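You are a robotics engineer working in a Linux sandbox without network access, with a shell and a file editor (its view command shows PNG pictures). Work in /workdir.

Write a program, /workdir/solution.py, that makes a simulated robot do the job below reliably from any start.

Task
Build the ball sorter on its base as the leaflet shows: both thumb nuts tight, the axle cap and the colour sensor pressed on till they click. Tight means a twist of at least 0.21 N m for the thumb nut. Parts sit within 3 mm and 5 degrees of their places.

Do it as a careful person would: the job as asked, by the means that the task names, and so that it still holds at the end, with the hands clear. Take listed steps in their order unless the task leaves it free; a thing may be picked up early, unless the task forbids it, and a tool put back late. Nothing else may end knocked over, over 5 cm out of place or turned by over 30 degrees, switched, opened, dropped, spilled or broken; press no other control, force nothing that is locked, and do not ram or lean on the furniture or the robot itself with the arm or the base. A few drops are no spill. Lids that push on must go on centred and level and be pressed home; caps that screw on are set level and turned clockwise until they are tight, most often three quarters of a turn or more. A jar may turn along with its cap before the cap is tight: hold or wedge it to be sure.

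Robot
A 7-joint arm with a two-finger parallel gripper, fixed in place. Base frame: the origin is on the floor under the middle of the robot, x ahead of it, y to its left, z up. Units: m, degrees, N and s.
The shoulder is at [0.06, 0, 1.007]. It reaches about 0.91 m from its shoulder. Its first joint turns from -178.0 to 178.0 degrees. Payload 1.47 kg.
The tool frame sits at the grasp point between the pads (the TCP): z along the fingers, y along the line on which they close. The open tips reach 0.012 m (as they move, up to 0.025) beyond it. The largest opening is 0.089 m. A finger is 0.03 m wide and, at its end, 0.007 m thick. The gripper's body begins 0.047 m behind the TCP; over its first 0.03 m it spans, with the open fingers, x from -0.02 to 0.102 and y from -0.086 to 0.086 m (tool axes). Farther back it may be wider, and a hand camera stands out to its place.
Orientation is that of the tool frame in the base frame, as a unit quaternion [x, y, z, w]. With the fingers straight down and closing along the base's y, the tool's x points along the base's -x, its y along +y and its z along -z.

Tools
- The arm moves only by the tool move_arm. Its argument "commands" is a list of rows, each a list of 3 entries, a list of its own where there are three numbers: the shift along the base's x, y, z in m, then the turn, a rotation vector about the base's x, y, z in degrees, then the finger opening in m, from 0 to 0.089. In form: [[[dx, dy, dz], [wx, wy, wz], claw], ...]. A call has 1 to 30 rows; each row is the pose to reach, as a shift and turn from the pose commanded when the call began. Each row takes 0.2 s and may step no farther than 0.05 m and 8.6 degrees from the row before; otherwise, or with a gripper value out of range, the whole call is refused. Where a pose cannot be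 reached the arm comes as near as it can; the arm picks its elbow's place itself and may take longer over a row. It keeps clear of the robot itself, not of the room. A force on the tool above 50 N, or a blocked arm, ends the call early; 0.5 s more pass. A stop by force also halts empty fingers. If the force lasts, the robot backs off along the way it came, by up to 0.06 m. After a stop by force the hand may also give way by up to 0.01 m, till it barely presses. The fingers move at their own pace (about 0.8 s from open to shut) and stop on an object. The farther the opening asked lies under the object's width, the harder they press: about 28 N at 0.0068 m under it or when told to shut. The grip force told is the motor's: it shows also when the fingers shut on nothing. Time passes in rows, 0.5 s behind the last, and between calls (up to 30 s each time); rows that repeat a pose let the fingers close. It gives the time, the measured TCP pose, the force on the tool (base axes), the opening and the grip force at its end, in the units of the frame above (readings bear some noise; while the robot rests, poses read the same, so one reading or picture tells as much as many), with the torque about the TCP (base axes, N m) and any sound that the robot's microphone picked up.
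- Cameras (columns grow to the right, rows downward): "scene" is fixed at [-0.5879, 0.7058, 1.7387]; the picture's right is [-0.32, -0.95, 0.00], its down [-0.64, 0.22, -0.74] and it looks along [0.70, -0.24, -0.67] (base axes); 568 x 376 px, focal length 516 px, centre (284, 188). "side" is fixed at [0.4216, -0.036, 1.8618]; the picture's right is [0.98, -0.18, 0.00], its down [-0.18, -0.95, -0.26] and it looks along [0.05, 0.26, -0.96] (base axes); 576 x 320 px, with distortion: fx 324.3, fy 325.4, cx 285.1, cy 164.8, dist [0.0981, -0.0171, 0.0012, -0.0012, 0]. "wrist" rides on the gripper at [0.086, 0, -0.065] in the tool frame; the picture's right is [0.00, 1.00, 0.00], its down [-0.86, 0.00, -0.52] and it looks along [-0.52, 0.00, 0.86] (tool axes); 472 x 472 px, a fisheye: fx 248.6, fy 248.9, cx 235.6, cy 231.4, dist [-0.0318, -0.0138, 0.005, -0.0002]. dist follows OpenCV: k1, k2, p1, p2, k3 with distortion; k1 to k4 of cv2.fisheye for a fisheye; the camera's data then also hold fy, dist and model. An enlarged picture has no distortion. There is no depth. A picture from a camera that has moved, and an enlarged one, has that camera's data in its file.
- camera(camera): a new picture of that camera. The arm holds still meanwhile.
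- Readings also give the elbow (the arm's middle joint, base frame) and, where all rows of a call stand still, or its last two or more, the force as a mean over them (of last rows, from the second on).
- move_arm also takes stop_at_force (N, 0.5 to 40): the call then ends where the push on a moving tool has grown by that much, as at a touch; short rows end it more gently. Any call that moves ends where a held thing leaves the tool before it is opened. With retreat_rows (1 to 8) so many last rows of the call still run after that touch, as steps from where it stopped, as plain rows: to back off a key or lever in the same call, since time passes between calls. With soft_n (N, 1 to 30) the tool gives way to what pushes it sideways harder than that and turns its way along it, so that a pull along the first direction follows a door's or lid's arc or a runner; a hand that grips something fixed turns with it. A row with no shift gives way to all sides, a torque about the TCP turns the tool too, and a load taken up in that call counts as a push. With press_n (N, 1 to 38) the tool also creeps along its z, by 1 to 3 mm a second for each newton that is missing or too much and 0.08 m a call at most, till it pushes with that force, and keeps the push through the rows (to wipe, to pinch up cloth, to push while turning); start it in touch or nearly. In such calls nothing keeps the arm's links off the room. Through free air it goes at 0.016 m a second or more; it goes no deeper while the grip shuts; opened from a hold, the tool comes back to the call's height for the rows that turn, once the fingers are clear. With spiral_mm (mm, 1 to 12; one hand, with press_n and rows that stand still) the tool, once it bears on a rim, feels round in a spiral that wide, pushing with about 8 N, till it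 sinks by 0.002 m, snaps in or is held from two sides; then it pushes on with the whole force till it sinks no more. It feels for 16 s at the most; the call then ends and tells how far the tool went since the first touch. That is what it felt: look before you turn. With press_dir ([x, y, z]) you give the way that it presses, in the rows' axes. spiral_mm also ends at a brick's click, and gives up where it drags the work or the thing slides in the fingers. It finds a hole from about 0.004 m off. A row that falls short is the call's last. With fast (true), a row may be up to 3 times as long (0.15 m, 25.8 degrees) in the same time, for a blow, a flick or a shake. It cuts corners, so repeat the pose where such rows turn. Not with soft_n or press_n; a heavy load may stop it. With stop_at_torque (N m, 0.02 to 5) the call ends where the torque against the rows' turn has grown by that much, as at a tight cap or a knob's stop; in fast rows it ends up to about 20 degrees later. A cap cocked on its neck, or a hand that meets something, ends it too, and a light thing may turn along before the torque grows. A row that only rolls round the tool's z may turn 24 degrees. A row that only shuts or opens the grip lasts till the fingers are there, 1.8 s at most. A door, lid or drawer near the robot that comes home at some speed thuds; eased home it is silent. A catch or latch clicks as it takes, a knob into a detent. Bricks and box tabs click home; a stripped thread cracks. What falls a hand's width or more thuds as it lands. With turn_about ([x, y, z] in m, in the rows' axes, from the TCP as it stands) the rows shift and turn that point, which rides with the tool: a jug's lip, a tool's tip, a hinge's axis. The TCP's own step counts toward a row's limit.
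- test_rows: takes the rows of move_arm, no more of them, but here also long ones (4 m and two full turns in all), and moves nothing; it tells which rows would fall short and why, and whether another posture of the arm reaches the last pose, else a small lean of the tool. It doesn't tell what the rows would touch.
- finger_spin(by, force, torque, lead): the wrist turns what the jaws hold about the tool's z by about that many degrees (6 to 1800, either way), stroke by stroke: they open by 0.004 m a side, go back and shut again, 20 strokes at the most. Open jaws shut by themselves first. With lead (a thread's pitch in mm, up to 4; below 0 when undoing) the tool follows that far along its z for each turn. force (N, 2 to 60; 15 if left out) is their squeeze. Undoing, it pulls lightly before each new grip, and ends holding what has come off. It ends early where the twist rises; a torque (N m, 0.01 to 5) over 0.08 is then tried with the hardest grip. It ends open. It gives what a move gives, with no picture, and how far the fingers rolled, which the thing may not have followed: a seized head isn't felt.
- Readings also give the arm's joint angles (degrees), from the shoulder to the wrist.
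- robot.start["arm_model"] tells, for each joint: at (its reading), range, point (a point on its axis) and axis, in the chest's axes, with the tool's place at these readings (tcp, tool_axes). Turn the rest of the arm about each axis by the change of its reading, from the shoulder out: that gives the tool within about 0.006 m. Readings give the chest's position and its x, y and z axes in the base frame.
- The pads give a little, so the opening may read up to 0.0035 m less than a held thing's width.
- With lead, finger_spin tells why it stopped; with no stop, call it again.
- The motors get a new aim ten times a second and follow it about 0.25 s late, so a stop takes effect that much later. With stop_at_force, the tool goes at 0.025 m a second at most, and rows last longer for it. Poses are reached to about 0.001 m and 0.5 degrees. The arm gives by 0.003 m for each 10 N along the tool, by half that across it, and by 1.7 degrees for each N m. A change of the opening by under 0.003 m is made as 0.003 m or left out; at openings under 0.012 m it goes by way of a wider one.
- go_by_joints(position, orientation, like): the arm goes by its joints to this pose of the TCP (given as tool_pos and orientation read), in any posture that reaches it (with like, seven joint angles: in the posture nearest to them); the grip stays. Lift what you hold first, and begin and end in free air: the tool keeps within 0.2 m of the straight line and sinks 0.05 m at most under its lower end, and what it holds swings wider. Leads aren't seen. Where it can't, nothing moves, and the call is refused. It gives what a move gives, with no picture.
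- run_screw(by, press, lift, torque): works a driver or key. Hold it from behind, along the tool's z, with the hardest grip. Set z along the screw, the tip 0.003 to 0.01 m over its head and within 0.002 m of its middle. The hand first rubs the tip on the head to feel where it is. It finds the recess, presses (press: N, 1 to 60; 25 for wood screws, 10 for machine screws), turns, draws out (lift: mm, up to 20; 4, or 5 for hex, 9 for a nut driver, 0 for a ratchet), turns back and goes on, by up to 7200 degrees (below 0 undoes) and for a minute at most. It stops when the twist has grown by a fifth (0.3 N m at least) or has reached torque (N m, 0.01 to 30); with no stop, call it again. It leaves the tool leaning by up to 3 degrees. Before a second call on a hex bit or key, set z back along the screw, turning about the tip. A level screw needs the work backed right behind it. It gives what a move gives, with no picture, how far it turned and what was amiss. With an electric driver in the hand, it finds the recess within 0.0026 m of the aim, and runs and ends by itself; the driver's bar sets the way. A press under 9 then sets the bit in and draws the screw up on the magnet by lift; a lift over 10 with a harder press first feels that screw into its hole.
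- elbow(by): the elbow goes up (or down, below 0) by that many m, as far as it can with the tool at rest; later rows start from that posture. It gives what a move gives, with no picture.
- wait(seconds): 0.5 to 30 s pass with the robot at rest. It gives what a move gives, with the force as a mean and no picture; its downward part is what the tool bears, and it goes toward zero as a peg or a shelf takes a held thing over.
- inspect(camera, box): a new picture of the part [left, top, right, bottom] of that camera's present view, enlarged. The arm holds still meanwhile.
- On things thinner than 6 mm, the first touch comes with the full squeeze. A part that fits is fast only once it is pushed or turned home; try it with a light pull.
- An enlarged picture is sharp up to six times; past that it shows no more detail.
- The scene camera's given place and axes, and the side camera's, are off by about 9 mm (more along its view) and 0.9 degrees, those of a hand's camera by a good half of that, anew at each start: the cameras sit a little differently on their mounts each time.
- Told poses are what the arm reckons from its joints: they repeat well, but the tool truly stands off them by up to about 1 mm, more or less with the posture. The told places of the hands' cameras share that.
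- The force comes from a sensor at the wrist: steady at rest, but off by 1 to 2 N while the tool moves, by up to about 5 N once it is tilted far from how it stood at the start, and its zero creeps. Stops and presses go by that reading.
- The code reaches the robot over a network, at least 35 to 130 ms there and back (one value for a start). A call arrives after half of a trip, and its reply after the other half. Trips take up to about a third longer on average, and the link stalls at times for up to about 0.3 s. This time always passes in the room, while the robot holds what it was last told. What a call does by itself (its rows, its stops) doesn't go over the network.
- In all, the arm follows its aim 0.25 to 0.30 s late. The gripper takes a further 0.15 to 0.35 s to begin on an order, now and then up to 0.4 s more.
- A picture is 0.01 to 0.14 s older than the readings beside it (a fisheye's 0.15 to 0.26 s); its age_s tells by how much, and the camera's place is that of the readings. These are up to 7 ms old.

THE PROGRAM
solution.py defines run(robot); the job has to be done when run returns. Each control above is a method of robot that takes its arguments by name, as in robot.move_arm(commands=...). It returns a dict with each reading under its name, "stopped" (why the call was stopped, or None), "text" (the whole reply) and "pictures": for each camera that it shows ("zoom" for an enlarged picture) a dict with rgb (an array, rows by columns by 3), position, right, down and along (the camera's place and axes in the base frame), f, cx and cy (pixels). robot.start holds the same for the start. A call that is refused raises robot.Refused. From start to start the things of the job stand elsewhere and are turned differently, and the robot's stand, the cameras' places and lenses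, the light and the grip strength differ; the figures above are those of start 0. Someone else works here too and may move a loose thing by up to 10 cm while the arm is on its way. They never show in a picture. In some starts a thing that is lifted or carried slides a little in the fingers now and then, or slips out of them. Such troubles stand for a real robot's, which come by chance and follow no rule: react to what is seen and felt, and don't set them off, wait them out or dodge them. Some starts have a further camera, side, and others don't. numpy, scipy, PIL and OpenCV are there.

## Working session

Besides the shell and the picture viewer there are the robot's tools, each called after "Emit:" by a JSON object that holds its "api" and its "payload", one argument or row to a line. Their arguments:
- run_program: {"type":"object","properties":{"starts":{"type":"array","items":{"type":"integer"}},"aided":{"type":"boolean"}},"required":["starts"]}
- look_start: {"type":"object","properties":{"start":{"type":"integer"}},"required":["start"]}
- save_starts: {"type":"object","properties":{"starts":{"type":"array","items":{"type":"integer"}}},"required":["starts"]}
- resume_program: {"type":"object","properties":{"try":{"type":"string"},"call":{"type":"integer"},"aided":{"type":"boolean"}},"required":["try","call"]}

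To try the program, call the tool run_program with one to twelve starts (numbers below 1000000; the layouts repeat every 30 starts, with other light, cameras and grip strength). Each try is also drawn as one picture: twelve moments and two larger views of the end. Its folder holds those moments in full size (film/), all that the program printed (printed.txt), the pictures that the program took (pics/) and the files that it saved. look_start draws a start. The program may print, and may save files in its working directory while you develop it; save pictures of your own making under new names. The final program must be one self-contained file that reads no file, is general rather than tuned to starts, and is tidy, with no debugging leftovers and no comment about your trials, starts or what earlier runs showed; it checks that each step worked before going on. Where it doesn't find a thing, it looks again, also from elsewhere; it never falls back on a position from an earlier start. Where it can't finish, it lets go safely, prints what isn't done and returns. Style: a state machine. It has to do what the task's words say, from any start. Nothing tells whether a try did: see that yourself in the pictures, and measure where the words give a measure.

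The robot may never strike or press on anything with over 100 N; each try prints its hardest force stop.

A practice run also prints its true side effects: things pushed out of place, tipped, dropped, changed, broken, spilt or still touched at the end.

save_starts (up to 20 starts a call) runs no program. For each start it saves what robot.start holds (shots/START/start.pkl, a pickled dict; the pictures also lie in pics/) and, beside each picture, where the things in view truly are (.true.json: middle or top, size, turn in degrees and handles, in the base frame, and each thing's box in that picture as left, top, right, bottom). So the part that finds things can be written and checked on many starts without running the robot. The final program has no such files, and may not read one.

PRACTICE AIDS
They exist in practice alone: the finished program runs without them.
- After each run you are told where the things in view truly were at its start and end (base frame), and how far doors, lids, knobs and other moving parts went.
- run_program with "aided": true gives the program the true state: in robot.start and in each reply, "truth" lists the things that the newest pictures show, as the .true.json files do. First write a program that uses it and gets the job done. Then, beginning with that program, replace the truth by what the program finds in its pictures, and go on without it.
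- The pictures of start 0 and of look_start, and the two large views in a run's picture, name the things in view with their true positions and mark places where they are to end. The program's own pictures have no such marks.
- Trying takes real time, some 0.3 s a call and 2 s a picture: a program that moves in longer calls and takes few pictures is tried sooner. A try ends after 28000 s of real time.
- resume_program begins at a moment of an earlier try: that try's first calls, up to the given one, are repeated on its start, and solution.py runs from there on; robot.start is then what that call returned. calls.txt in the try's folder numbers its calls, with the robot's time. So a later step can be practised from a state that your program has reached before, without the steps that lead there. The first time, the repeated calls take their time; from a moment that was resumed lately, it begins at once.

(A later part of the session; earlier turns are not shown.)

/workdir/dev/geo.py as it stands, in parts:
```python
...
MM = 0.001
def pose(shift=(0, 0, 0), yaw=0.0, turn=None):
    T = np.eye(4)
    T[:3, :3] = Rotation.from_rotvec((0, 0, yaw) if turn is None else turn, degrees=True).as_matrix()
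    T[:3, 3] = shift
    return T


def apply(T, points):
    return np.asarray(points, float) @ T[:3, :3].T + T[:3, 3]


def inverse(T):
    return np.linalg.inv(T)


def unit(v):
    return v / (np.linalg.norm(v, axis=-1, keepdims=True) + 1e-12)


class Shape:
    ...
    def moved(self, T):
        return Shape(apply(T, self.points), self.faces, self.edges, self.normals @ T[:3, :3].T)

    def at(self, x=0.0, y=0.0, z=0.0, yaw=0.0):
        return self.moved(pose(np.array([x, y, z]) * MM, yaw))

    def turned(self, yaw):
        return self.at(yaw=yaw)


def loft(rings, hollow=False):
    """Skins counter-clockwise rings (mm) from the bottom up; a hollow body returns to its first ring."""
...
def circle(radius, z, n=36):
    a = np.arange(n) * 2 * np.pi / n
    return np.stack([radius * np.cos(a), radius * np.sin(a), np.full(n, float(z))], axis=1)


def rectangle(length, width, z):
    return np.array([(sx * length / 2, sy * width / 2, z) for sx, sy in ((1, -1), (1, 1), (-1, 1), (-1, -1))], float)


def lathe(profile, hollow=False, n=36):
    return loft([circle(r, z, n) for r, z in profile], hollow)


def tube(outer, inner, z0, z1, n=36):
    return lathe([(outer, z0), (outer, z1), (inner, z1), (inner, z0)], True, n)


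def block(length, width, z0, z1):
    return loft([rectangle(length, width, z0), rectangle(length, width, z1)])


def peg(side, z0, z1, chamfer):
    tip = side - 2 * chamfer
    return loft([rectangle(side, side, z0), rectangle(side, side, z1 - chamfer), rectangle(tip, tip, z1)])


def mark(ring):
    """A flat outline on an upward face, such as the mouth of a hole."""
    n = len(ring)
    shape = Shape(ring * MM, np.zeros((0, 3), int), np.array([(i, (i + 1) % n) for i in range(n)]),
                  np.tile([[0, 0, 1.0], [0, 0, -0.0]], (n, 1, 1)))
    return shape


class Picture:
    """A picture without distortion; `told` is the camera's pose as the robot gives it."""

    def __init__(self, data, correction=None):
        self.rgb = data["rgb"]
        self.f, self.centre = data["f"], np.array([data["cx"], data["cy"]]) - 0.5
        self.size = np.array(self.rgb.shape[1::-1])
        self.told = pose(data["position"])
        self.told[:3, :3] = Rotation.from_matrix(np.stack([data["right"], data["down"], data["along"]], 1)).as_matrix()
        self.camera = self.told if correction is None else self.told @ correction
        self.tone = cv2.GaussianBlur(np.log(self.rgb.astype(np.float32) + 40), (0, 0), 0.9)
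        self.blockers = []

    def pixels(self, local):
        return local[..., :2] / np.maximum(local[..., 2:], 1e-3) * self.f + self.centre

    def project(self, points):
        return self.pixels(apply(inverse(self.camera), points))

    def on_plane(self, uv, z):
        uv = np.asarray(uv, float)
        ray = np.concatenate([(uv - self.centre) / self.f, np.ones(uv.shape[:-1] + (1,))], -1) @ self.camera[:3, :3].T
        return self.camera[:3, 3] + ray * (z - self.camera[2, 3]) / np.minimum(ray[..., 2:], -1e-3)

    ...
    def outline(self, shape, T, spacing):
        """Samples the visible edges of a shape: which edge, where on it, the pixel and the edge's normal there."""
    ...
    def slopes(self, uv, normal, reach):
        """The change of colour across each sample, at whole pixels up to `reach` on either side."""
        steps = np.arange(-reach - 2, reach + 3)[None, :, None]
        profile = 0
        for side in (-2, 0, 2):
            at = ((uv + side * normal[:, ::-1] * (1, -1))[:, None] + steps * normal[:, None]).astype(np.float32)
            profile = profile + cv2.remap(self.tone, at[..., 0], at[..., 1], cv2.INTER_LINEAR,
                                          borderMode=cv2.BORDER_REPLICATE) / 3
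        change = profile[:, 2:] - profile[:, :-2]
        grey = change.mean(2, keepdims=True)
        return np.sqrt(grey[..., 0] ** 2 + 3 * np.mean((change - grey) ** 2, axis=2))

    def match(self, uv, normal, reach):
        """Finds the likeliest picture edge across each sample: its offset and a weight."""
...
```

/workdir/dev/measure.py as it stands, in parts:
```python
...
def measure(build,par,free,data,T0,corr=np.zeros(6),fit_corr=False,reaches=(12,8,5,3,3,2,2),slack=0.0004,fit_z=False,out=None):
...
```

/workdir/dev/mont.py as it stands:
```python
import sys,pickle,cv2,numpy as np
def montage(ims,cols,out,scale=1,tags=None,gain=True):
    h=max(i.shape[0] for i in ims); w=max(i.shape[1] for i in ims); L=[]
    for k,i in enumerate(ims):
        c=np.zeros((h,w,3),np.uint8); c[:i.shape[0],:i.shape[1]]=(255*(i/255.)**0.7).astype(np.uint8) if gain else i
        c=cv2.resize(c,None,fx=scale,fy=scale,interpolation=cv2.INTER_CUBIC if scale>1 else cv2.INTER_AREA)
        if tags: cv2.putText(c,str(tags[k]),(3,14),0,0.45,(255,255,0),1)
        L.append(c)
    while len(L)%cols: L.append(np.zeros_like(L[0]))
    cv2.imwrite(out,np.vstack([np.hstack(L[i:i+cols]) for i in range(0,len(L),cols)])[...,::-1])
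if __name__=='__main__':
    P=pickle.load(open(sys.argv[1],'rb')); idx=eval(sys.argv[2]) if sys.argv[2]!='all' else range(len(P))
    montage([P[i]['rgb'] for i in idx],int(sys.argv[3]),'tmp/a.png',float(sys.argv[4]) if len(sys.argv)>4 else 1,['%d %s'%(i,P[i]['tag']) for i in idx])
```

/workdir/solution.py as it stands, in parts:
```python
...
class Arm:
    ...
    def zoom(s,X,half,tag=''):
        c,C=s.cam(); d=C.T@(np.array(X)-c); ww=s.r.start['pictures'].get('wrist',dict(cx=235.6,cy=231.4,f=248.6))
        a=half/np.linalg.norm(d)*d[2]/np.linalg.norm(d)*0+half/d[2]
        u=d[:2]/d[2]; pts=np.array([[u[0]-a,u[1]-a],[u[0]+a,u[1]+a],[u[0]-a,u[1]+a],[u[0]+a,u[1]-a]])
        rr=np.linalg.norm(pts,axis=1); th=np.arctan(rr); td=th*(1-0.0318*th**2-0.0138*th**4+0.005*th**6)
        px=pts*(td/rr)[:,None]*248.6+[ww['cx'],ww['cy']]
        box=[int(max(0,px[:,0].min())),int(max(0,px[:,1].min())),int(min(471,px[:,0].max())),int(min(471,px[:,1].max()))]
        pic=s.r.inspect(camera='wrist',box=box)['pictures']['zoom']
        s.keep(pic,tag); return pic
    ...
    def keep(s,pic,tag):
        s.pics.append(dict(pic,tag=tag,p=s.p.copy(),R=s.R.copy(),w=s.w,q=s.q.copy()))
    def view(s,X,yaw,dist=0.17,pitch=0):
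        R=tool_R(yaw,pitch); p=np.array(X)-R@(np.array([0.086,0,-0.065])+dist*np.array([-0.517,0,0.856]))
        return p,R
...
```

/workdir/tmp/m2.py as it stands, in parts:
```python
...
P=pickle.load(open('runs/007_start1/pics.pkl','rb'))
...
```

View /workdir/tmp/a.png

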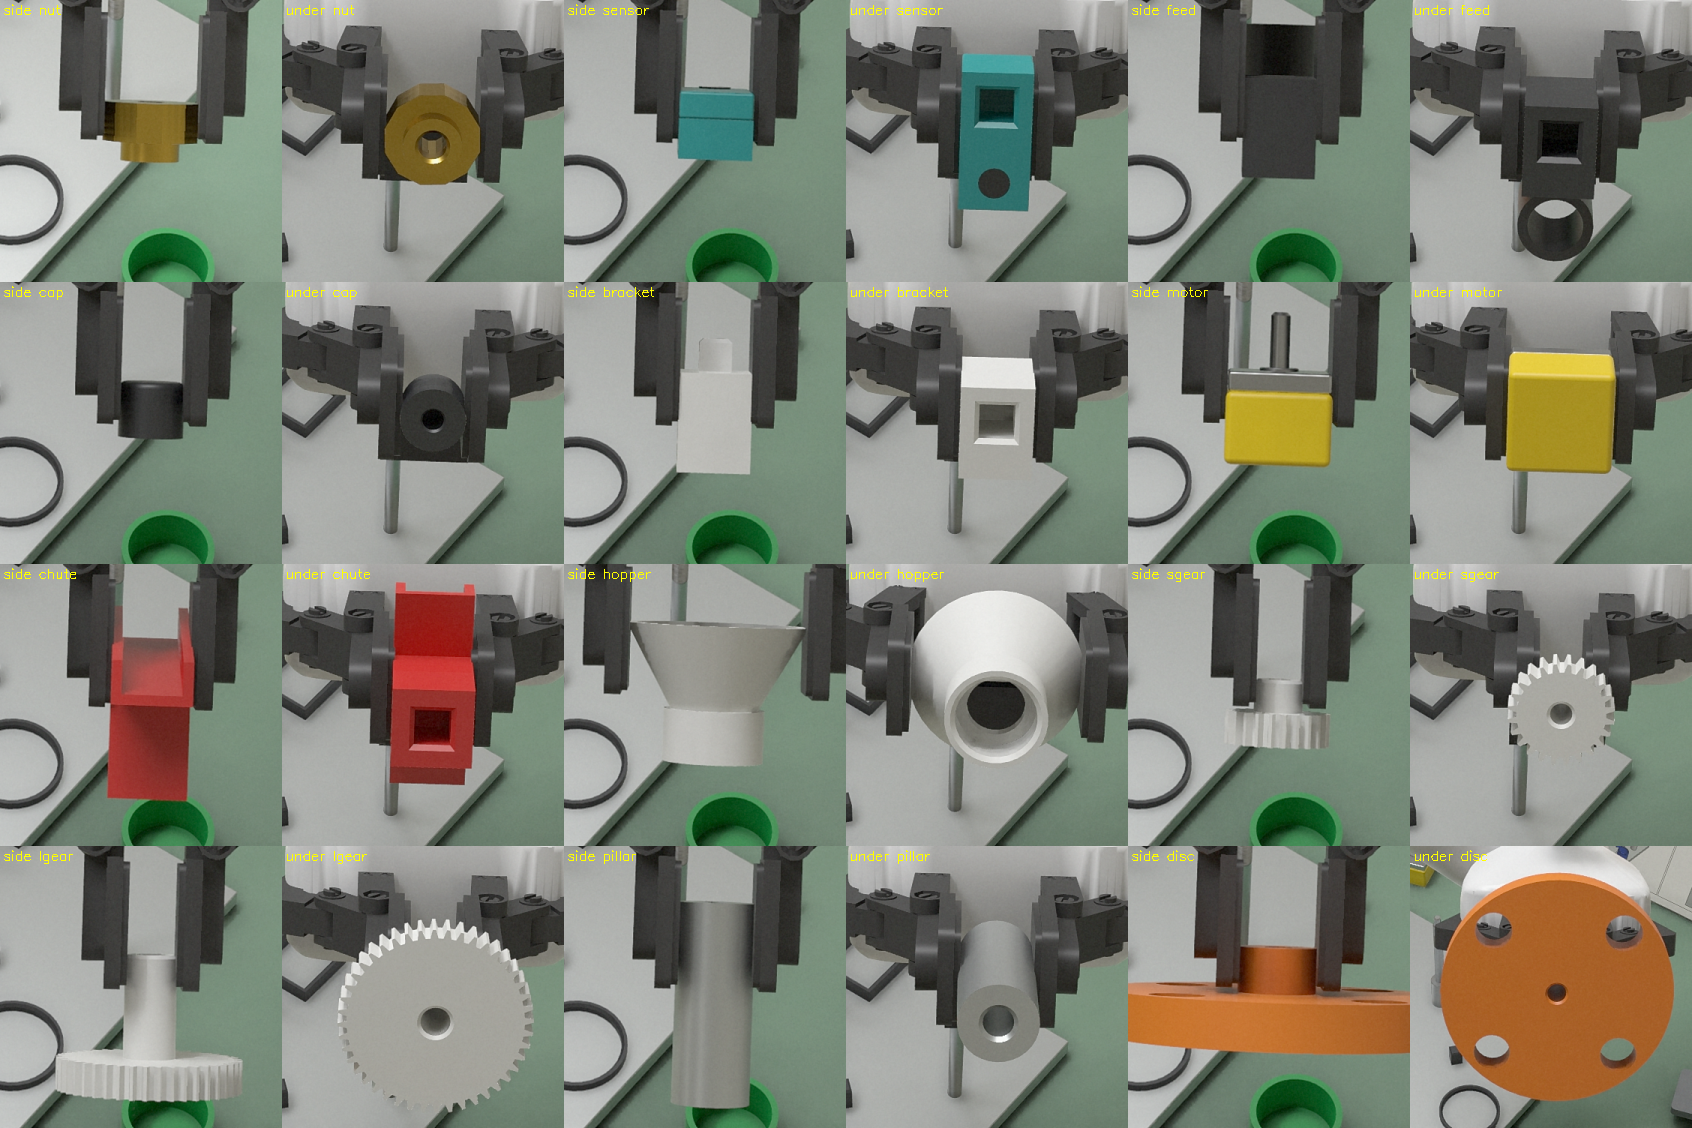

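```bash
cd /workdir
cat > dev/kit.py <<'EOF'
from geo import *


def gear(teeth, tip, root, hub, bore, height, plain=False):
    """A spur gear with a tooth on its x axis; `plain` leaves the teeth out."""
    top = lathe([(hub, 10), (hub, height - 1), (hub - 1, height), (bore, height), (bore, 10)], True, 24)
    if plain:
        return lathe([((tip + root) / 2, 0), ((tip + root) / 2, 10)]) + top
    a = ((np.arange(teeth)[:, None] + (-0.325, -0.12, 0.12, 0.325)) * 2 * np.pi / teeth).ravel()
    xy = np.tile([root, tip, tip, root], teeth)[:, None] * np.stack([np.cos(a), np.sin(a)], axis=1)
    n = 4 * teeth
    return loft([np.c_[xy, np.zeros(n)], np.c_[xy, np.full(n, 10)], circle(bore, 10, n), circle(bore, 0, n)], True) + top


def chute():
    """A trough that falls toward +x, on a square post."""
    def floor(x):
        return 37.0 - 0.24 * x
    section = [(-12, 12.8), (-12, 0), (12, 0), (12, 12.8), (9, 12.8), (9, 3), (-9, 3), (-9, 12.8)]
    section = section[7:] + section[:7]
    top = rectangle(24, 24, 0)
    top[:, 2] = floor(top[:, 0]) + 1
    return (loft([np.array([(x, y, floor(x) + z) for y, z in section]) for x in (-33.5, 33.5)])
            + loft([rectangle(24, 24, 0), top]))


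def deck():
    half = [(62, -62), (62, -22), (116, -22), (116, 22), (62, 22), (62, 82)]
    rim = np.array(half + [(-x, y) for x, y in half[::-1]], float)
    shape = loft([np.c_[rim, np.zeros(12)], np.c_[rim, np.full(12, 8)]]) + mark(circle(8.6, 8, 24))
    for angle in (-50, 0, 50):
        shape += mark(circle(8.1, 8, 24)).at(y=-42).turned(angle)
    for side in (-1, 1):
        shape += mark(circle(4.4, 8, 24)).at(x=98 * side) + peg(10, 8, 23, 1.2).at(y=76).turned(35 * side)
    return shape


def disc():
    shape = lathe([(54, 0), (54, 14), (12, 14), (12, 28), (4.3, 28), (4.3, 0)], True, 60)
    for angle in range(0, 360, 90):
        shape += mark(circle(8.3, 14, 24)).at(x=42).turned(angle)
    return shape


def motor():
    def body(z):
        corner = np.array([(16, 14.6, z), (14.6, 16, z)])
        return np.vstack([apply(pose(yaw=a), corner) for a in range(0, 360, 90)])
    return (loft([body(0.5), body(21.5)]) + block(30.3, 30.3, 21.5, 27.7) + mark(circle(6, 28.5, 24))
            + lathe([(3, 28), (3, 45.3), (2.3, 46)], n=16))


def base():
    shape = block(255, 224, -10, 0).at(y=-42.4)
    for angle in (-50, 0, 50):
        shape += (tube(25.4, 22.7, 0, 5).at(y=-125) + peg(10, 0, 15, 1.2).at(y=-68)).turned(angle)
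    shape += loft([rectangle(39, 39, 0), rectangle(39, 39, 8), rectangle(33, 33, 8), rectangle(33, 33, 0)], True).at(y=42)
    shape += lathe([(8, 0), (8, 28.7), (4, 28.7), (4, 99), (3, 99), (3, 108), (2, 109)], n=20)
    for side in (-1, 1):
        shape += lathe([(4, 0), (4, 85.5)], n=20).at(x=98 * side)
    return shape


BASE = base()
EOF
cat > dev/arm.py <<'EOF'
from geo import *

SHOULDER = np.array([0.06, 0.0, 1.007])
WRIST_LIMIT = 165.0
WIDE = 0.089


def wrap(angle, period=360.0):
    return (angle + period / 2) % period - period / 2


def heading(v):
    return float(np.degrees(np.arctan2(v[1], v[0])))


def bearing(point):
    return heading(np.asarray(point)[:2] - SHOULDER[:2])


def radius(point):
    return float(np.linalg.norm(np.asarray(point)[:2] - SHOULDER[:2]))


def polar(r, angle, z):
    return np.array([SHOULDER[0] + r * np.cos(np.radians(angle)), SHOULDER[1] + r * np.sin(np.radians(angle)), z])


def angle_of(T):
    return float(np.degrees(Rotation.from_matrix(T[:3, :3]).magnitude()))


def raised(T, dz):
    return pose((0, 0, dz)) @ T


def hand_pose(point, yaw, pitch=0.0):
    """The tool pointing down with its x axis heading along yaw, then leaned that way by pitch."""
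    return pose(point, yaw) @ pose(turn=(180, 0, 0)) @ pose(turn=(0, pitch, 0))


def tip_length(opening):
    """How far the fingertips reach beyond the TCP; they swing forward as they close."""
    return np.sqrt(0.055 ** 2 - (opening / 2 - 0.009) ** 2) - 0.030


def wrist_turn(T):
    """How far the tool is rolled from the posture with its camera facing away from the shoulder."""
    local = T[:3, :3].T @ (T[:3, 3] - SHOULDER)
    return heading(local)


def stretch(T):
    """The distance from the shoulder to the wrist centre."""
    local = T[:3, :3].T @ (T[:3, 3] - SHOULDER)
    return float(np.hypot(np.hypot(local[0], local[1]) - 0.076, local[2] - 0.247))


def reachable(T):
    return 0.16 < stretch(T) < 0.638 and abs(wrist_turn(T)) < WRIST_LIMIT


def hand_boxes(opening):
    """The gripper, its camera and the wrist as boxes (low corner, high corner) in the tool frame."""
    w, t = opening / 2 / MM, tip_length(opening) / MM
    finger = [((-16, w, t - 41), (16, w + 7, t)), ((-9, w + 6, t - 41), (9, w + 14, t - 8)),
              ((-15, w + 2, -52), (15, w + 19, t - 40)), ((-8, w + 15, -90), (8, w + 43, t - 58))]
    mirrored = [((lo[0], -hi[1], lo[2]), (hi[0], -lo[1], hi[2])) for lo, hi in finger]
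    body = [((-25, -54, -85), (25, 54, -48)), ((-31, -54, -115), (31, 54, -85)), ((-46, -54, -280), (46, 54, -115)),
            ((72, -16, -104), (112, 16, -60)), ((35, -7, -135), (85, 7, -88)), ((-62, -36, -128), (-34, 36, -82))]
    return np.array(finger + mirrored + body, float) * MM


def hand_triangles(T, opening):
    """What of the gripper can stand in its camera's view."""
    boxes = hand_boxes(opening)[:9] / MM
    shapes = [block(*(hi - lo)[:2] + 3, lo[2], hi[2] + 1.5).at(*(hi + lo)[:2] / 2).moved(T) for lo, hi in boxes]
    return np.vstack([s.points[s.faces] for s in shapes])


def sweep(A, B):
    """Poses from A to B, one row apart, swinging round the shoulder and never through the wrist's end stop."""
    def describe(T):
        axis = np.cross((0, 0, -1), T[:3, 2])
        lean = unit(axis) * np.degrees(np.arctan2(np.linalg.norm(axis), -T[2, 2]))
        angle = bearing(T[:3, 3])
        roll = wrap(heading(pose(turn=-lean)[:3, :3] @ T[:3, 0]) - angle - wrist_turn(T)) + wrist_turn(T)
        return np.r_[radius(T[:3, 3]), angle, T[2, 3], roll, pose(yaw=-angle)[:3, :3] @ lean]

    def build(v):
        return pose(polar(*v[:3]), v[1]) @ pose(turn=v[4:]) @ hand_pose((0, 0, 0), v[3])

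    a, b = describe(A), describe(B)
    d = b - a
    length = np.linalg.norm([d[0], d[2], max(a[0], b[0]) * np.radians(d[1])])
    turn = np.hypot(d[1] + d[3], np.linalg.norm(d[4:]) + np.radians(abs(d[1])) * np.linalg.norm(a[4:]))
    n = int(max(length / 0.035, turn / 6.5)) + 1
    return [build(a + d * k / n) for k in range(1, n + 1)]


def straight(A, B, step):
    turn = Rotation.from_matrix(B[:3, :3] @ A[:3, :3].T).as_rotvec(degrees=True)
    shift = B[:3, 3] - A[:3, 3]
    n = int(max(np.linalg.norm(shift) / step, np.linalg.norm(turn) / 5)) + 1
    return [pose(A[:3, 3] + shift * k / n, turn=turn * k / n) @ pose(-A[:3, 3]) @ A for k in range(1, n + 1)]


class Arm:
    def __init__(self, robot):
        self.robot = robot
        self.note(robot.start)
        self.claw = min(self.opening, WIDE)

    def note(self, reply):
        self.reply = reply
        self.pose = pose(reply["tool_pos"])
        self.pose[:3, :3] = Rotation.from_quat(reply["orientation"]).as_matrix()
        self.opening = reply["gripper_width"]
        return reply["stopped"]

    def follow(self, poses, **options):
        """Runs through the poses; returns why it stopped early, or None."""
        for first in range(0, len(poses), 24):
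            here = self.pose
            rows = [[(T[:3, 3] - here[:3, 3]).tolist(),
                     Rotation.from_matrix(T[:3, :3] @ here[:3, :3].T).as_rotvec(degrees=True).tolist(), self.claw]
                    for T in poses[first:first + 24]]
            stopped = self.note(self.robot.move_arm(commands=rows, **options))
            if stopped:
                return stopped
        return None

    def line(self, T, step=0.02, **options):
        return self.follow(straight(self.pose, T, step) + [T], **options)

    def settle(self, T):
        """Comes to rest at T to a fraction of a millimetre."""
        for _ in range(3):
            stopped = self.follow(straight(self.pose, T, 0.02) + [T, T])
            error = inverse(T) @ self.pose
            if stopped or (np.linalg.norm(error[:3, 3]) < 0.0003 and angle_of(error) < 0.25):
                return stopped
        return None

    def grip(self, opening):
        self.claw = float(np.clip(opening, 0, WIDE))
        return self.follow([self.pose] * 2)

    def unwind(self):
        """Rises into free air and takes the plain posture, elbow up and wrist in mid range."""
        angle = bearing(self.pose[:3, 3])
        high = self.pose.copy()
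        high[:3, 3] = polar(0.42, angle, 1.12)
        self.line(high, 0.035)
        goal = hand_pose(high[:3, 3], angle)
        try:
            self.note(self.robot.go_by_joints(position=goal[:3, 3].tolist(),
                                              orientation=Rotation.from_matrix(goal[:3, :3]).as_quat().tolist(),
                                              like=[angle, -10, 0, 105, 0, 85, 0]))
        except self.robot.Refused:
            self.follow(sweep(self.pose, goal))
EOF
cat > dev/sight.py <<'EOF'
from geo import *
from arm import *

BINS = 8


def edge_maps(picture, shrink):
    """For each of eight directions, how clearly the picture has an edge that way near each pixel."""
    if shrink not in picture.maps:
        tone = cv2.resize(picture.tone, None, fx=1 / shrink, fy=1 / shrink, interpolation=cv2.INTER_AREA)
        grey = tone.mean(2, keepdims=True)
        tone = np.dstack([grey, tone - grey])
        gx, gy = cv2.Sobel(tone, -1, 1, 0) / 4, cv2.Sobel(tone, -1, 0, 1) / 4
        xx, xy, yy = (gx * gx).sum(2), (gx * gy).sum(2), (gy * gy).sum(2)
        power, direction = xx + yy, 0.5 * np.arctan2(2 * xy, xx - yy)
        maps = []
        for k in range(BINS):
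            response = power / (power + 0.06 ** 2) * np.cos(direction - k * np.pi / BINS) ** 8
            maps.append(cv2.GaussianBlur(cv2.dilate(response.astype(np.float32), np.ones((3, 3))), (0, 0), 0.8))
        picture.maps[shrink] = np.array(maps) - 0.5 * cv2.blur(np.mean(maps, axis=0), (9, 9))
    return picture.maps[shrink]


def search(picture, shape, guesses, span, grain=0.001, plane=(0, 0, 1)):
    """Slides the outline of each guessed pose up to `span` within a plane; returns (score, pose), best first."""
    middle = (shape.points.min(0) + shape.points.max(0)) / 2
    eye = picture.camera[:3, 3]
    pixel = np.linalg.norm(apply(guesses[0], middle) - eye) / picture.f
    shrink = int(np.clip(round(grain / pixel), 1, 6))
    reach = int(span / pixel / shrink) + 1
    maps = np.pad(edge_maps(picture, shrink), ((0, 0), (reach, reach), (reach, reach)))
    spacing = max(2.0 * shrink, np.ptp(shape.points, axis=0).max() / pixel / 28)
    found = []
    for T in guesses:
        _, _, uv, normal = picture.outline(shape, T, spacing)
        if len(uv) < 12:
            continue
        bins = np.round(np.arctan2(normal[:, 1], normal[:, 0]) / np.pi * BINS).astype(int) % BINS
        total = np.zeros((2 * reach + 1,) * 2, np.float32)
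        for (u, v), k in zip(((uv + 0.5) // shrink).astype(int).clip(0, picture.size // shrink - 1), bins):
            total += maps[k, v:v + 2 * reach + 1, u:u + 2 * reach + 1]
        row, column = np.unravel_index(total.argmax(), total.shape)
        centre = apply(T, middle)
        ray = picture.rays(picture.project(centre) + shrink * np.array([column - reach, row - reach]))
        shift = eye + ray * ((centre - eye) @ plane) / (ray @ plane) - centre
        found.append((total.max() / (len(uv) + 4), pose(shift) @ T))
    return sorted(found, key=lambda item: -item[0])


def small_move(x):
    """The pose for a shift in mm and a turn in degrees."""
    return pose(x[:3] * MM, turn=x[3:6])


def align(pictures, shape, placement, spread, reaches):
    """Fits a shape's edges to the pictures' edges.

    placement(x) gives the shape's pose and the cameras' poses for parameters x, expected within `spread` of zero.
    """
    spread = np.maximum(np.asarray(spread, float), 1e-4)
    x = np.zeros(len(spread))
    for reach in reaches:
        T, cameras = placement(x)
        samples = []
        for picture, camera in zip(pictures, cameras):
            picture.camera = camera
            edge, t, uv, normal = picture.outline(shape, T, 4)
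            offset, weight = picture.match(uv, normal, reach)
            ends = shape.points[shape.edges[edge]]
            samples.append((ends[:, 0] + (ends[:, 1] - ends[:, 0]) * t[:, None], normal,
                            np.sum(uv * normal, axis=1) + offset, weight))

        def misses(y):
            body, eyes = placement(y)
            return np.concatenate([np.sum(p.pixels(apply(inverse(eye) @ body, points)) * normal, axis=1) - goal
                                   for p, eye, (points, normal, goal, _) in zip(pictures, eyes, samples)])

        miss = misses(x)
        jacobian = np.stack([(misses(x + 0.01 * e) - miss) / 0.01 if s > 1e-3 else 0 * miss
                             for e, s in zip(np.eye(len(x)), spread)], axis=1)
        trust, step = np.concatenate([s[3] for s in samples]), np.zeros(len(x))
        for scale in (1.0, 0.6, 0.4, 0.3, 0.25, 0.25):
            weight = 0.3 * trust / (1 + ((miss + jacobian @ step) / (reach * scale)) ** 2) ** 2
            step = -np.linalg.solve(jacobian.T @ (jacobian * weight[:, None]) + np.diag(spread ** -2),
                                    jacobian.T @ (weight * miss) + x / spread ** 2)
        x = x + step
    for picture, camera in zip(pictures, placement(x)[1]):
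        picture.camera = camera
    return x


def refine(pictures, shape, T, spread, reaches=(8, 5, 3, 3, 2), frame=None):
    """Improves a pose; `spread` is its doubt in mm and degrees along the axes of `frame`."""
    frame = pose(T[:3, 3]) if frame is None else frame
    cameras, local = [p.camera for p in pictures], inverse(frame) @ T
    x = align(pictures, shape, lambda y: (frame @ small_move(y) @ local, cameras), spread, reaches)
    return frame @ small_move(x) @ local


def support(picture, shape, T):
    """The share of a shape's visible outline that the picture bears out."""
    _, _, uv, normal = picture.outline(shape, T, 3)
    offset, weight = picture.match(uv, normal, 2)
    return float(np.sum(weight * np.exp(-(offset / 1.5) ** 2)) / (len(uv) + 10))


class Eye:
    """The hand camera."""

    def __init__(self, robot, arm):
        self.robot, self.arm = robot, arm
        self.lens = robot.start["pictures"]["wrist"]
        self.mounts = [inverse(arm.pose) @ Picture(self.lens).told]
        self.correction = np.eye(4)

    @property
    def told_mount(self):
        mount = np.median(self.mounts, axis=0)
        mount[:3, :3] = Rotation.from_matrix(np.array(self.mounts)[:, :3, :3]).mean().as_matrix()
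        return mount

    @property
    def mount(self):
        return self.told_mount @ self.correction

    def stand(self, point, distance, yaw, pitch=0.0):
        """The tool pose from which the point lies on the camera's axis."""
        T = hand_pose((0, 0, 0), yaw, pitch)
        return pose(point - apply(T @ self.mount, (0, 0, distance))) @ T

    def overhead(self, point, height, yaw):
        """The tool pose from which the camera looks straight down on the point."""
        return self.stand(point, height, yaw, np.degrees(np.arctan2(-self.mount[0, 2], self.mount[2, 2])))

    def look(self, point, half):
        """An enlarged picture that spans `half` to either side of the point."""
        local = apply(inverse(self.arm.pose @ self.mount), point)
        depth = max(local[2], 0.03)
        corners = (local[:2] + half * np.array([(-1, -1), (-1, 1), (1, -1), (1, 1)])) / depth
        lens = self.lens
        matrix = np.array([[lens["f"], 0, lens["cx"]], [0, lens["fy"], lens["cy"]], [0, 0, 1.0]])
        uv = cv2.fisheye.distortPoints(corners[None], matrix, np.asarray(lens["dist"], float))[0]
        size = np.array(lens["rgb"].shape[1::-1])
        box = np.r_[np.clip(uv.min(0), 0, size - 40), np.clip(uv.max(0), 40, size)]
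        picture = Picture(self.robot.inspect(camera="wrist", box=box.round().astype(int).tolist())["pictures"]["zoom"])
        if len(self.mounts) < 30:
            self.mounts.append(inverse(self.arm.pose) @ picture.told)
        picture.camera = picture.told @ self.correction
        picture.tool = picture.told @ inverse(self.told_mount)
        picture.blockers = [hand_triangles(picture.tool, self.arm.opening)]
        return picture

    def calibrate(self, pictures, shape, T):
        """Finds how the camera really sits, and the pose of the shape that all pictures show."""
        def placement(x):
            correction = self.correction @ small_move(x[6:12])
            return (T @ small_move(x[:6]),
                    [pose(x[12 + 3 * k:15 + 3 * k] * MM) @ p.told @ correction for k, p in enumerate(pictures)])
        spread = np.r_[10, 10, 10, 0, 0, 5, 6, 6, 6, 1, 1, 1, np.full(3 * len(pictures), 0.3)]
        x = align(pictures, shape, placement, spread, (16, 12, 12, 8, 8, 5, 4, 3, 3, 2))
        T = placement(x)[0]
        self.correction = self.correction @ small_move(x[6:12])
        return T
EOF
python3 - <<'EOF'
s=open('/workdir/dev/geo.py').read()
s=s.replace('''    def __init__(self, data, correction=None):''','''    def __init__(self, data):''').replace('''self.camera = self.told if correction is None else self.told @ correction''','''self.camera = self.told''').replace("self.blockers = []\n","self.tool, self.blockers, self.maps = None, [], {}\n")
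s=s.replace('''    def on_plane(self, uv, z):
        uv = np.asarray(uv, float)
        ray = np.concatenate([(uv - self.centre) / self.f, np.ones(uv.shape[:-1] + (1,))], -1) @ self.camera[:3, :3].T
''','''    def rays(self, uv):
        uv = np.asarray(uv, float)
        return np.concatenate([(uv - self.centre) / self.f, np.ones(uv.shape[:-1] + (1,))], -1) @ self.camera[:3, :3].T

    def on_plane(self, uv, z):
        ray = self.rays(uv)
''')
s=s.replace('''        steps = np.arange(-reach - 2, reach + 3)[None, :, None]
''','''        if not len(uv):
            return np.zeros((0, 2 * reach + 3))
        steps = np.arange(-reach - 2, reach + 3)[None, :, None]
''')
open('/workdir/dev/geo.py','w').write(s)
s=open('/workdir/dev/measure.py').read()
open('/workdir/dev/measure.py','w').write(s)
EOF
cat > dev/build.py <<'EOF'
import sys,re
mods=['geo','kit','arm','sight']+sys.argv[1:]
out=[]
for m in mods:
    s=open(f'/workdir/dev/{m}.py').read()
    s=re.sub(r'^from (geo|kit|arm|sight|room|job|plan|find) import \*\n','',s,flags=re.M)
    out.append(s.strip('\n'))
open('/workdir/solution.py','w').write('\n\n\n'.join(out)+'\n')
EOF
cat > dev/x6.py <<'EOF'
import pickle,time
def run(robot):
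    arm=Arm(robot); eye=Eye(robot,arm); arm.unwind(); keep={}
    def go(T):
        if not reachable(T): print('unreachable',T[:3,3],stretch(T),wrist_turn(T))
        s=arm.follow(sweep(arm.pose,T)+[T,T])
        if s: print('stopped',s)
    aim=Picture(robot.start['pictures']['scene']); aim=aim.on_plane(aim.centre,0.74); b=bearing(aim)
    X=polar(0.5,b,0.75); go(eye.overhead(X,0.55,b)); pic=eye.look(X+0.0,0.33); keep['find']=[pic]
    t=time.time(); f=search(pic,BASE,[pose(X,y) for y in range(0,360,4)],0.25,0.0028)
    T=refine([pic],BASE,f[0][1],(20,20,5,0,0,5)); print('base',[round(x[0],2) for x in f[:6]],T[:3,3].round(4),round(heading(T[:,0]),1),'aim',aim.round(2),round(support(pic,BASE,T),2),'t %.1f'%(time.time()-t))
    mid=apply(T,(0,-0.04,0)); b=bearing(mid); P=[]
    for yaw,pitch,d in ((-130,-20,0.36),(-60,20,0.33),(0,0,0.30),(60,-15,0.33),(130,20,0.36)):
        go(eye.stand(mid,d,b+yaw,pitch)); P.append(eye.look(mid,0.14))
    keep['cal']=P; t=time.time()
    T=eye.calibrate(P,BASE,T); print('cal',T[:3,3].round(4),round(heading(T[:,0]),2),(eye.correction[:3,3]*1000).round(2),Rotation.from_matrix(eye.correction[:3,:3]).as_rotvec(degrees=True).round(2),[round(support(p,BASE,T),2) for p in P],'t %.1f'%(time.time()-t))
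    S=[]
    for r,angles in ((0.40,range(60,-61,-24)),(0.72,range(-56,57,16))):
        for a in angles:
            X=polar(r,b+a,0.74); go(eye.overhead(X,0.44,b+a)); S.append(eye.look(X+0.03*unit(X-polar(0,0,0.74)),0.20))
    keep['survey']=S
    pickle.dump(dict(base=T,corr=eye.correction,mount=eye.told_mount,pics={k:[{a:v for a,v in p.__dict__.items() if a not in('tone','maps')} for p in L] for k,L in keep.items()}),open('survey.pkl','wb'))
EOF
python3 dev/build.py x6
```

```text
(no output)
```

Emit:
{"api": "run_program", "payload": {
  "starts": [7,18]
}}

```text
start 7: the program ran to its end; ended at 66 s after 42 calls; force stops 0; side effects: none; picture: runs/013_start7/film.png
truly, at the start (base frame, m): motor middle [0.082, 0.544, 0.763], turned 117.0 degrees; small gear middle [0.292, 0.606, 0.75], turned -60.0 degrees; large gear middle [0.343, 0.467, 0.761], turned -24.0 degrees; chute middle [0.189, 0.617, 0.769], turned -41.0 degrees; catch cup middle [0.627, 0.014, 0.754], turned 175.0 degrees; chute middle [0.224, 0.698, 0.769], turned -4.0 degrees; catch cup middle [0.646, 0.156, 0.754], turned -63.0 degrees; chute middle [0.279, 0.409, 0.769], turned 73.0 degrees; catch cup middle [0.762, -0.103, 0.754], turned 19.0 degrees; pillar middle [0.199, 0.39, 0.771], turned -171.0 degrees; pillar middle [0.221, 0.488, 0.771], turned 178.0 degrees; deck plate middle [0.906, 0.215, 0.764], turned 10.0 degrees; pocket disc middle [0.417, 0.566, 0.754], turned 64.0 degrees; feed tube middle [0.769, 0.05, 0.763], turned -37.0 degrees; hopper middle [0.457, 0.716, 0.761], turned 131.0 degrees; sensor bracket middle [0.515, 0.503, 0.76], turned 155.0 degrees
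truly, at the end (base frame, m): motor middle [0.082, 0.544, 0.763], turned 117.0 degrees; small gear middle [0.292, 0.606, 0.75], turned -60.0 degrees; large gear middle [0.343, 0.467, 0.761], turned -24.0 degrees; chute middle [0.189, 0.617, 0.769], turned -41.0 degrees; catch cup middle [0.627, 0.014, 0.754], turned 175.0 degrees; chute middle [0.224, 0.698, 0.769], turned -4.0 degrees; catch cup middle [0.646, 0.156, 0.754], turned -63.0 degrees; chute middle [0.279, 0.409, 0.769], turned 73.0 degrees; catch cup middle [0.762, -0.103, 0.754], turned 19.0 degrees; pillar middle [0.199, 0.39, 0.771], turned -171.0 degrees; pillar middle [0.221, 0.488, 0.771], turned 178.0 degrees; deck plate middle [0.906, 0.215, 0.764], turned 10.0 degrees; pocket disc middle [0.417, 0.566, 0.754], turned 64.0 degrees; feed tube middle [0.769, 0.05, 0.763], turned -37.0 degrees; hopper middle [0.457, 0.716, 0.761], turned 131.0 degrees; sensor bracket middle [0.515, 0.503, 0.76], turned 155.0 degrees
base [np.float32(0.7), np.float32(0.67), np.float32(0.5), np.float32(0.41), np.float32(0.4), np.float32(0.38)] [0.5221 0.3468 0.7598] -45.0 aim [0.44 0.29 0.74] 0.8 t 0.7
cal [0.5195 0.3493 0.7519] -45.04 [-1.6   0.67  6.71] [-0.02 -0.19 -0.02] [0.63, 0.69, 0.63, 0.58, 0.71] t 4.3

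start 18: the program ran to its end; ended at 65 s after 42 calls; force stops 0; side effects: none; picture: runs/013_start18/film.png
truly, at the start (base frame, m): motor middle [0.311, 0.121, 0.763], turned 126.0 degrees; small gear middle [0.299, -0.099, 0.75], turned -91.0 degrees; large gear middle [0.392, 0.126, 0.761], turned -85.0 degrees; chute middle [0.675, 0.058, 0.769], turned -155.0 degrees; catch cup middle [0.381, -0.41, 0.754], turned -47.0 degrees; chute middle [0.394, 0.293, 0.769], turned -138.0 degrees; catch cup middle [0.48, -0.605, 0.754], turned 7.0 degrees; chute middle [0.578, 0.056, 0.769], turned 124.0 degrees; catch cup middle [0.299, -0.182, 0.754], turned -92.0 degrees; pillar middle [0.314, 0.308, 0.771], turned -48.0 degrees; pillar middle [0.427, 0.065, 0.771], turned 59.0 degrees; deck plate middle [0.554, -0.421, 0.765], turned -96.0 degrees; pocket disc middle [0.505, 0.179, 0.754], turned 162.0 degrees; feed tube middle [0.373, -0.318, 0.763], turned 134.0 degrees; hopper middle [0.51, 0.319, 0.761], turned 85.0 degrees; sensor bracket middle [0.661, -0.037, 0.76], turned 152.0 degrees
truly, at the end (base frame, m): motor middle [0.311, 0.121, 0.763], turned 126.0 degrees; small gear middle [0.299, -0.099, 0.75], turned -91.0 degrees; large gear middle [0.392, 0.126, 0.761], turned -85.0 degrees; chute middle [0.675, 0.058, 0.769], turned -155.0 degrees; catch cup middle [0.381, -0.41, 0.754], turned -47.0 degrees; chute middle [0.394, 0.293, 0.769], turned -138.0 degrees; catch cup middle [0.48, -0.605, 0.754], turned 7.0 degrees; chute middle [0.578, 0.056, 0.769], turned 124.0 degrees; catch cup middle [0.299, -0.182, 0.754], turned -92.0 degrees; pillar middle [0.314, 0.308, 0.771], turned -48.0 degrees; pillar middle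 [0.427, 0.065, 0.771], turned 59.0 degrees; deck plate middle [0.554, -0.421, 0.765], turned -96.0 degrees; pocket disc middle [0.505, 0.179, 0.754], turned 162.0 degrees; feed tube middle [0.373, -0.318, 0.763], turned 134.0 degrees; hopper middle [0.51, 0.319, 0.761], turned 85.0 degrees; sensor bracket middle [0.661, -0.037, 0.76], turned 152.0 degrees
base [np.float32(0.73), np.float32(0.73), np.float32(0.52), np.float32(0.48), np.float32(0.42), np.float32(0.41)] [ 0.5129 -0.1197  0.7481] -89.9 aim [ 0.43 -0.2   0.74] 0.8 t 0.7
cal [ 0.514  -0.1206  0.7514] -90.09 [-2.28 -1.69 -4.65] [-0.01  0.23  0.08] [0.67, 0.73, 0.67, 0.65, 0.75] t 4.3
```

```bash
cd /workdir; cat > dev/load.py <<'EOF'
import sys,pickle,json,glob,os; sys.path.insert(0,'/workdir/dev')
from geo import *
from mont import montage
def revive(d):
    p=Picture.__new__(Picture); p.__dict__.update(d); p.maps={}
    p.tone=cv2.GaussianBlur(np.log(p.rgb.astype(np.float32)+40),(0,0),0.9); return p
def survey(run):
    D=pickle.load(open(f'/workdir/runs/{run}/survey.pkl','rb')); D['pics']={k:[revive(d) for d in L] for k,L in D['pics'].items()}; return D
def truth(s):
    T={}
    for f in glob.glob(f'/workdir/shots/{s%30}/pics/*.true.json'):
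        for t in json.load(open(f))['things']: T[(t['name'],tuple(t['centre']))]=t
    return list(T.values())
def draw(p,items,im=None):
    im=p.rgb.copy() if im is None else im
    for it in items:
        for u in p.outline(it[0],it[1],3)[2]: im[int(round(u[1])),int(round(u[0]))]=it[2] if len(it)>2 else (255,0,255)
    return im
EOF
python3 -c "
import sys; sys.path.insert(0,'dev')
from load import *
D=survey('013_start7'); E=survey('013_start18')
L=D['pics']['find']+D['pics']['survey']+E['pics']['survey'][7:12]
print([round(p.f) for p in L])
montage([p.rgb for p in L],5,'tmp/a.png',0.68,gain=False)"
```

```text
[391, 499, 499, 499, 499, 499, 502, 499, 499, 499, 499, 499, 501, 502, 499, 499, 499, 502, 499, 502]
```

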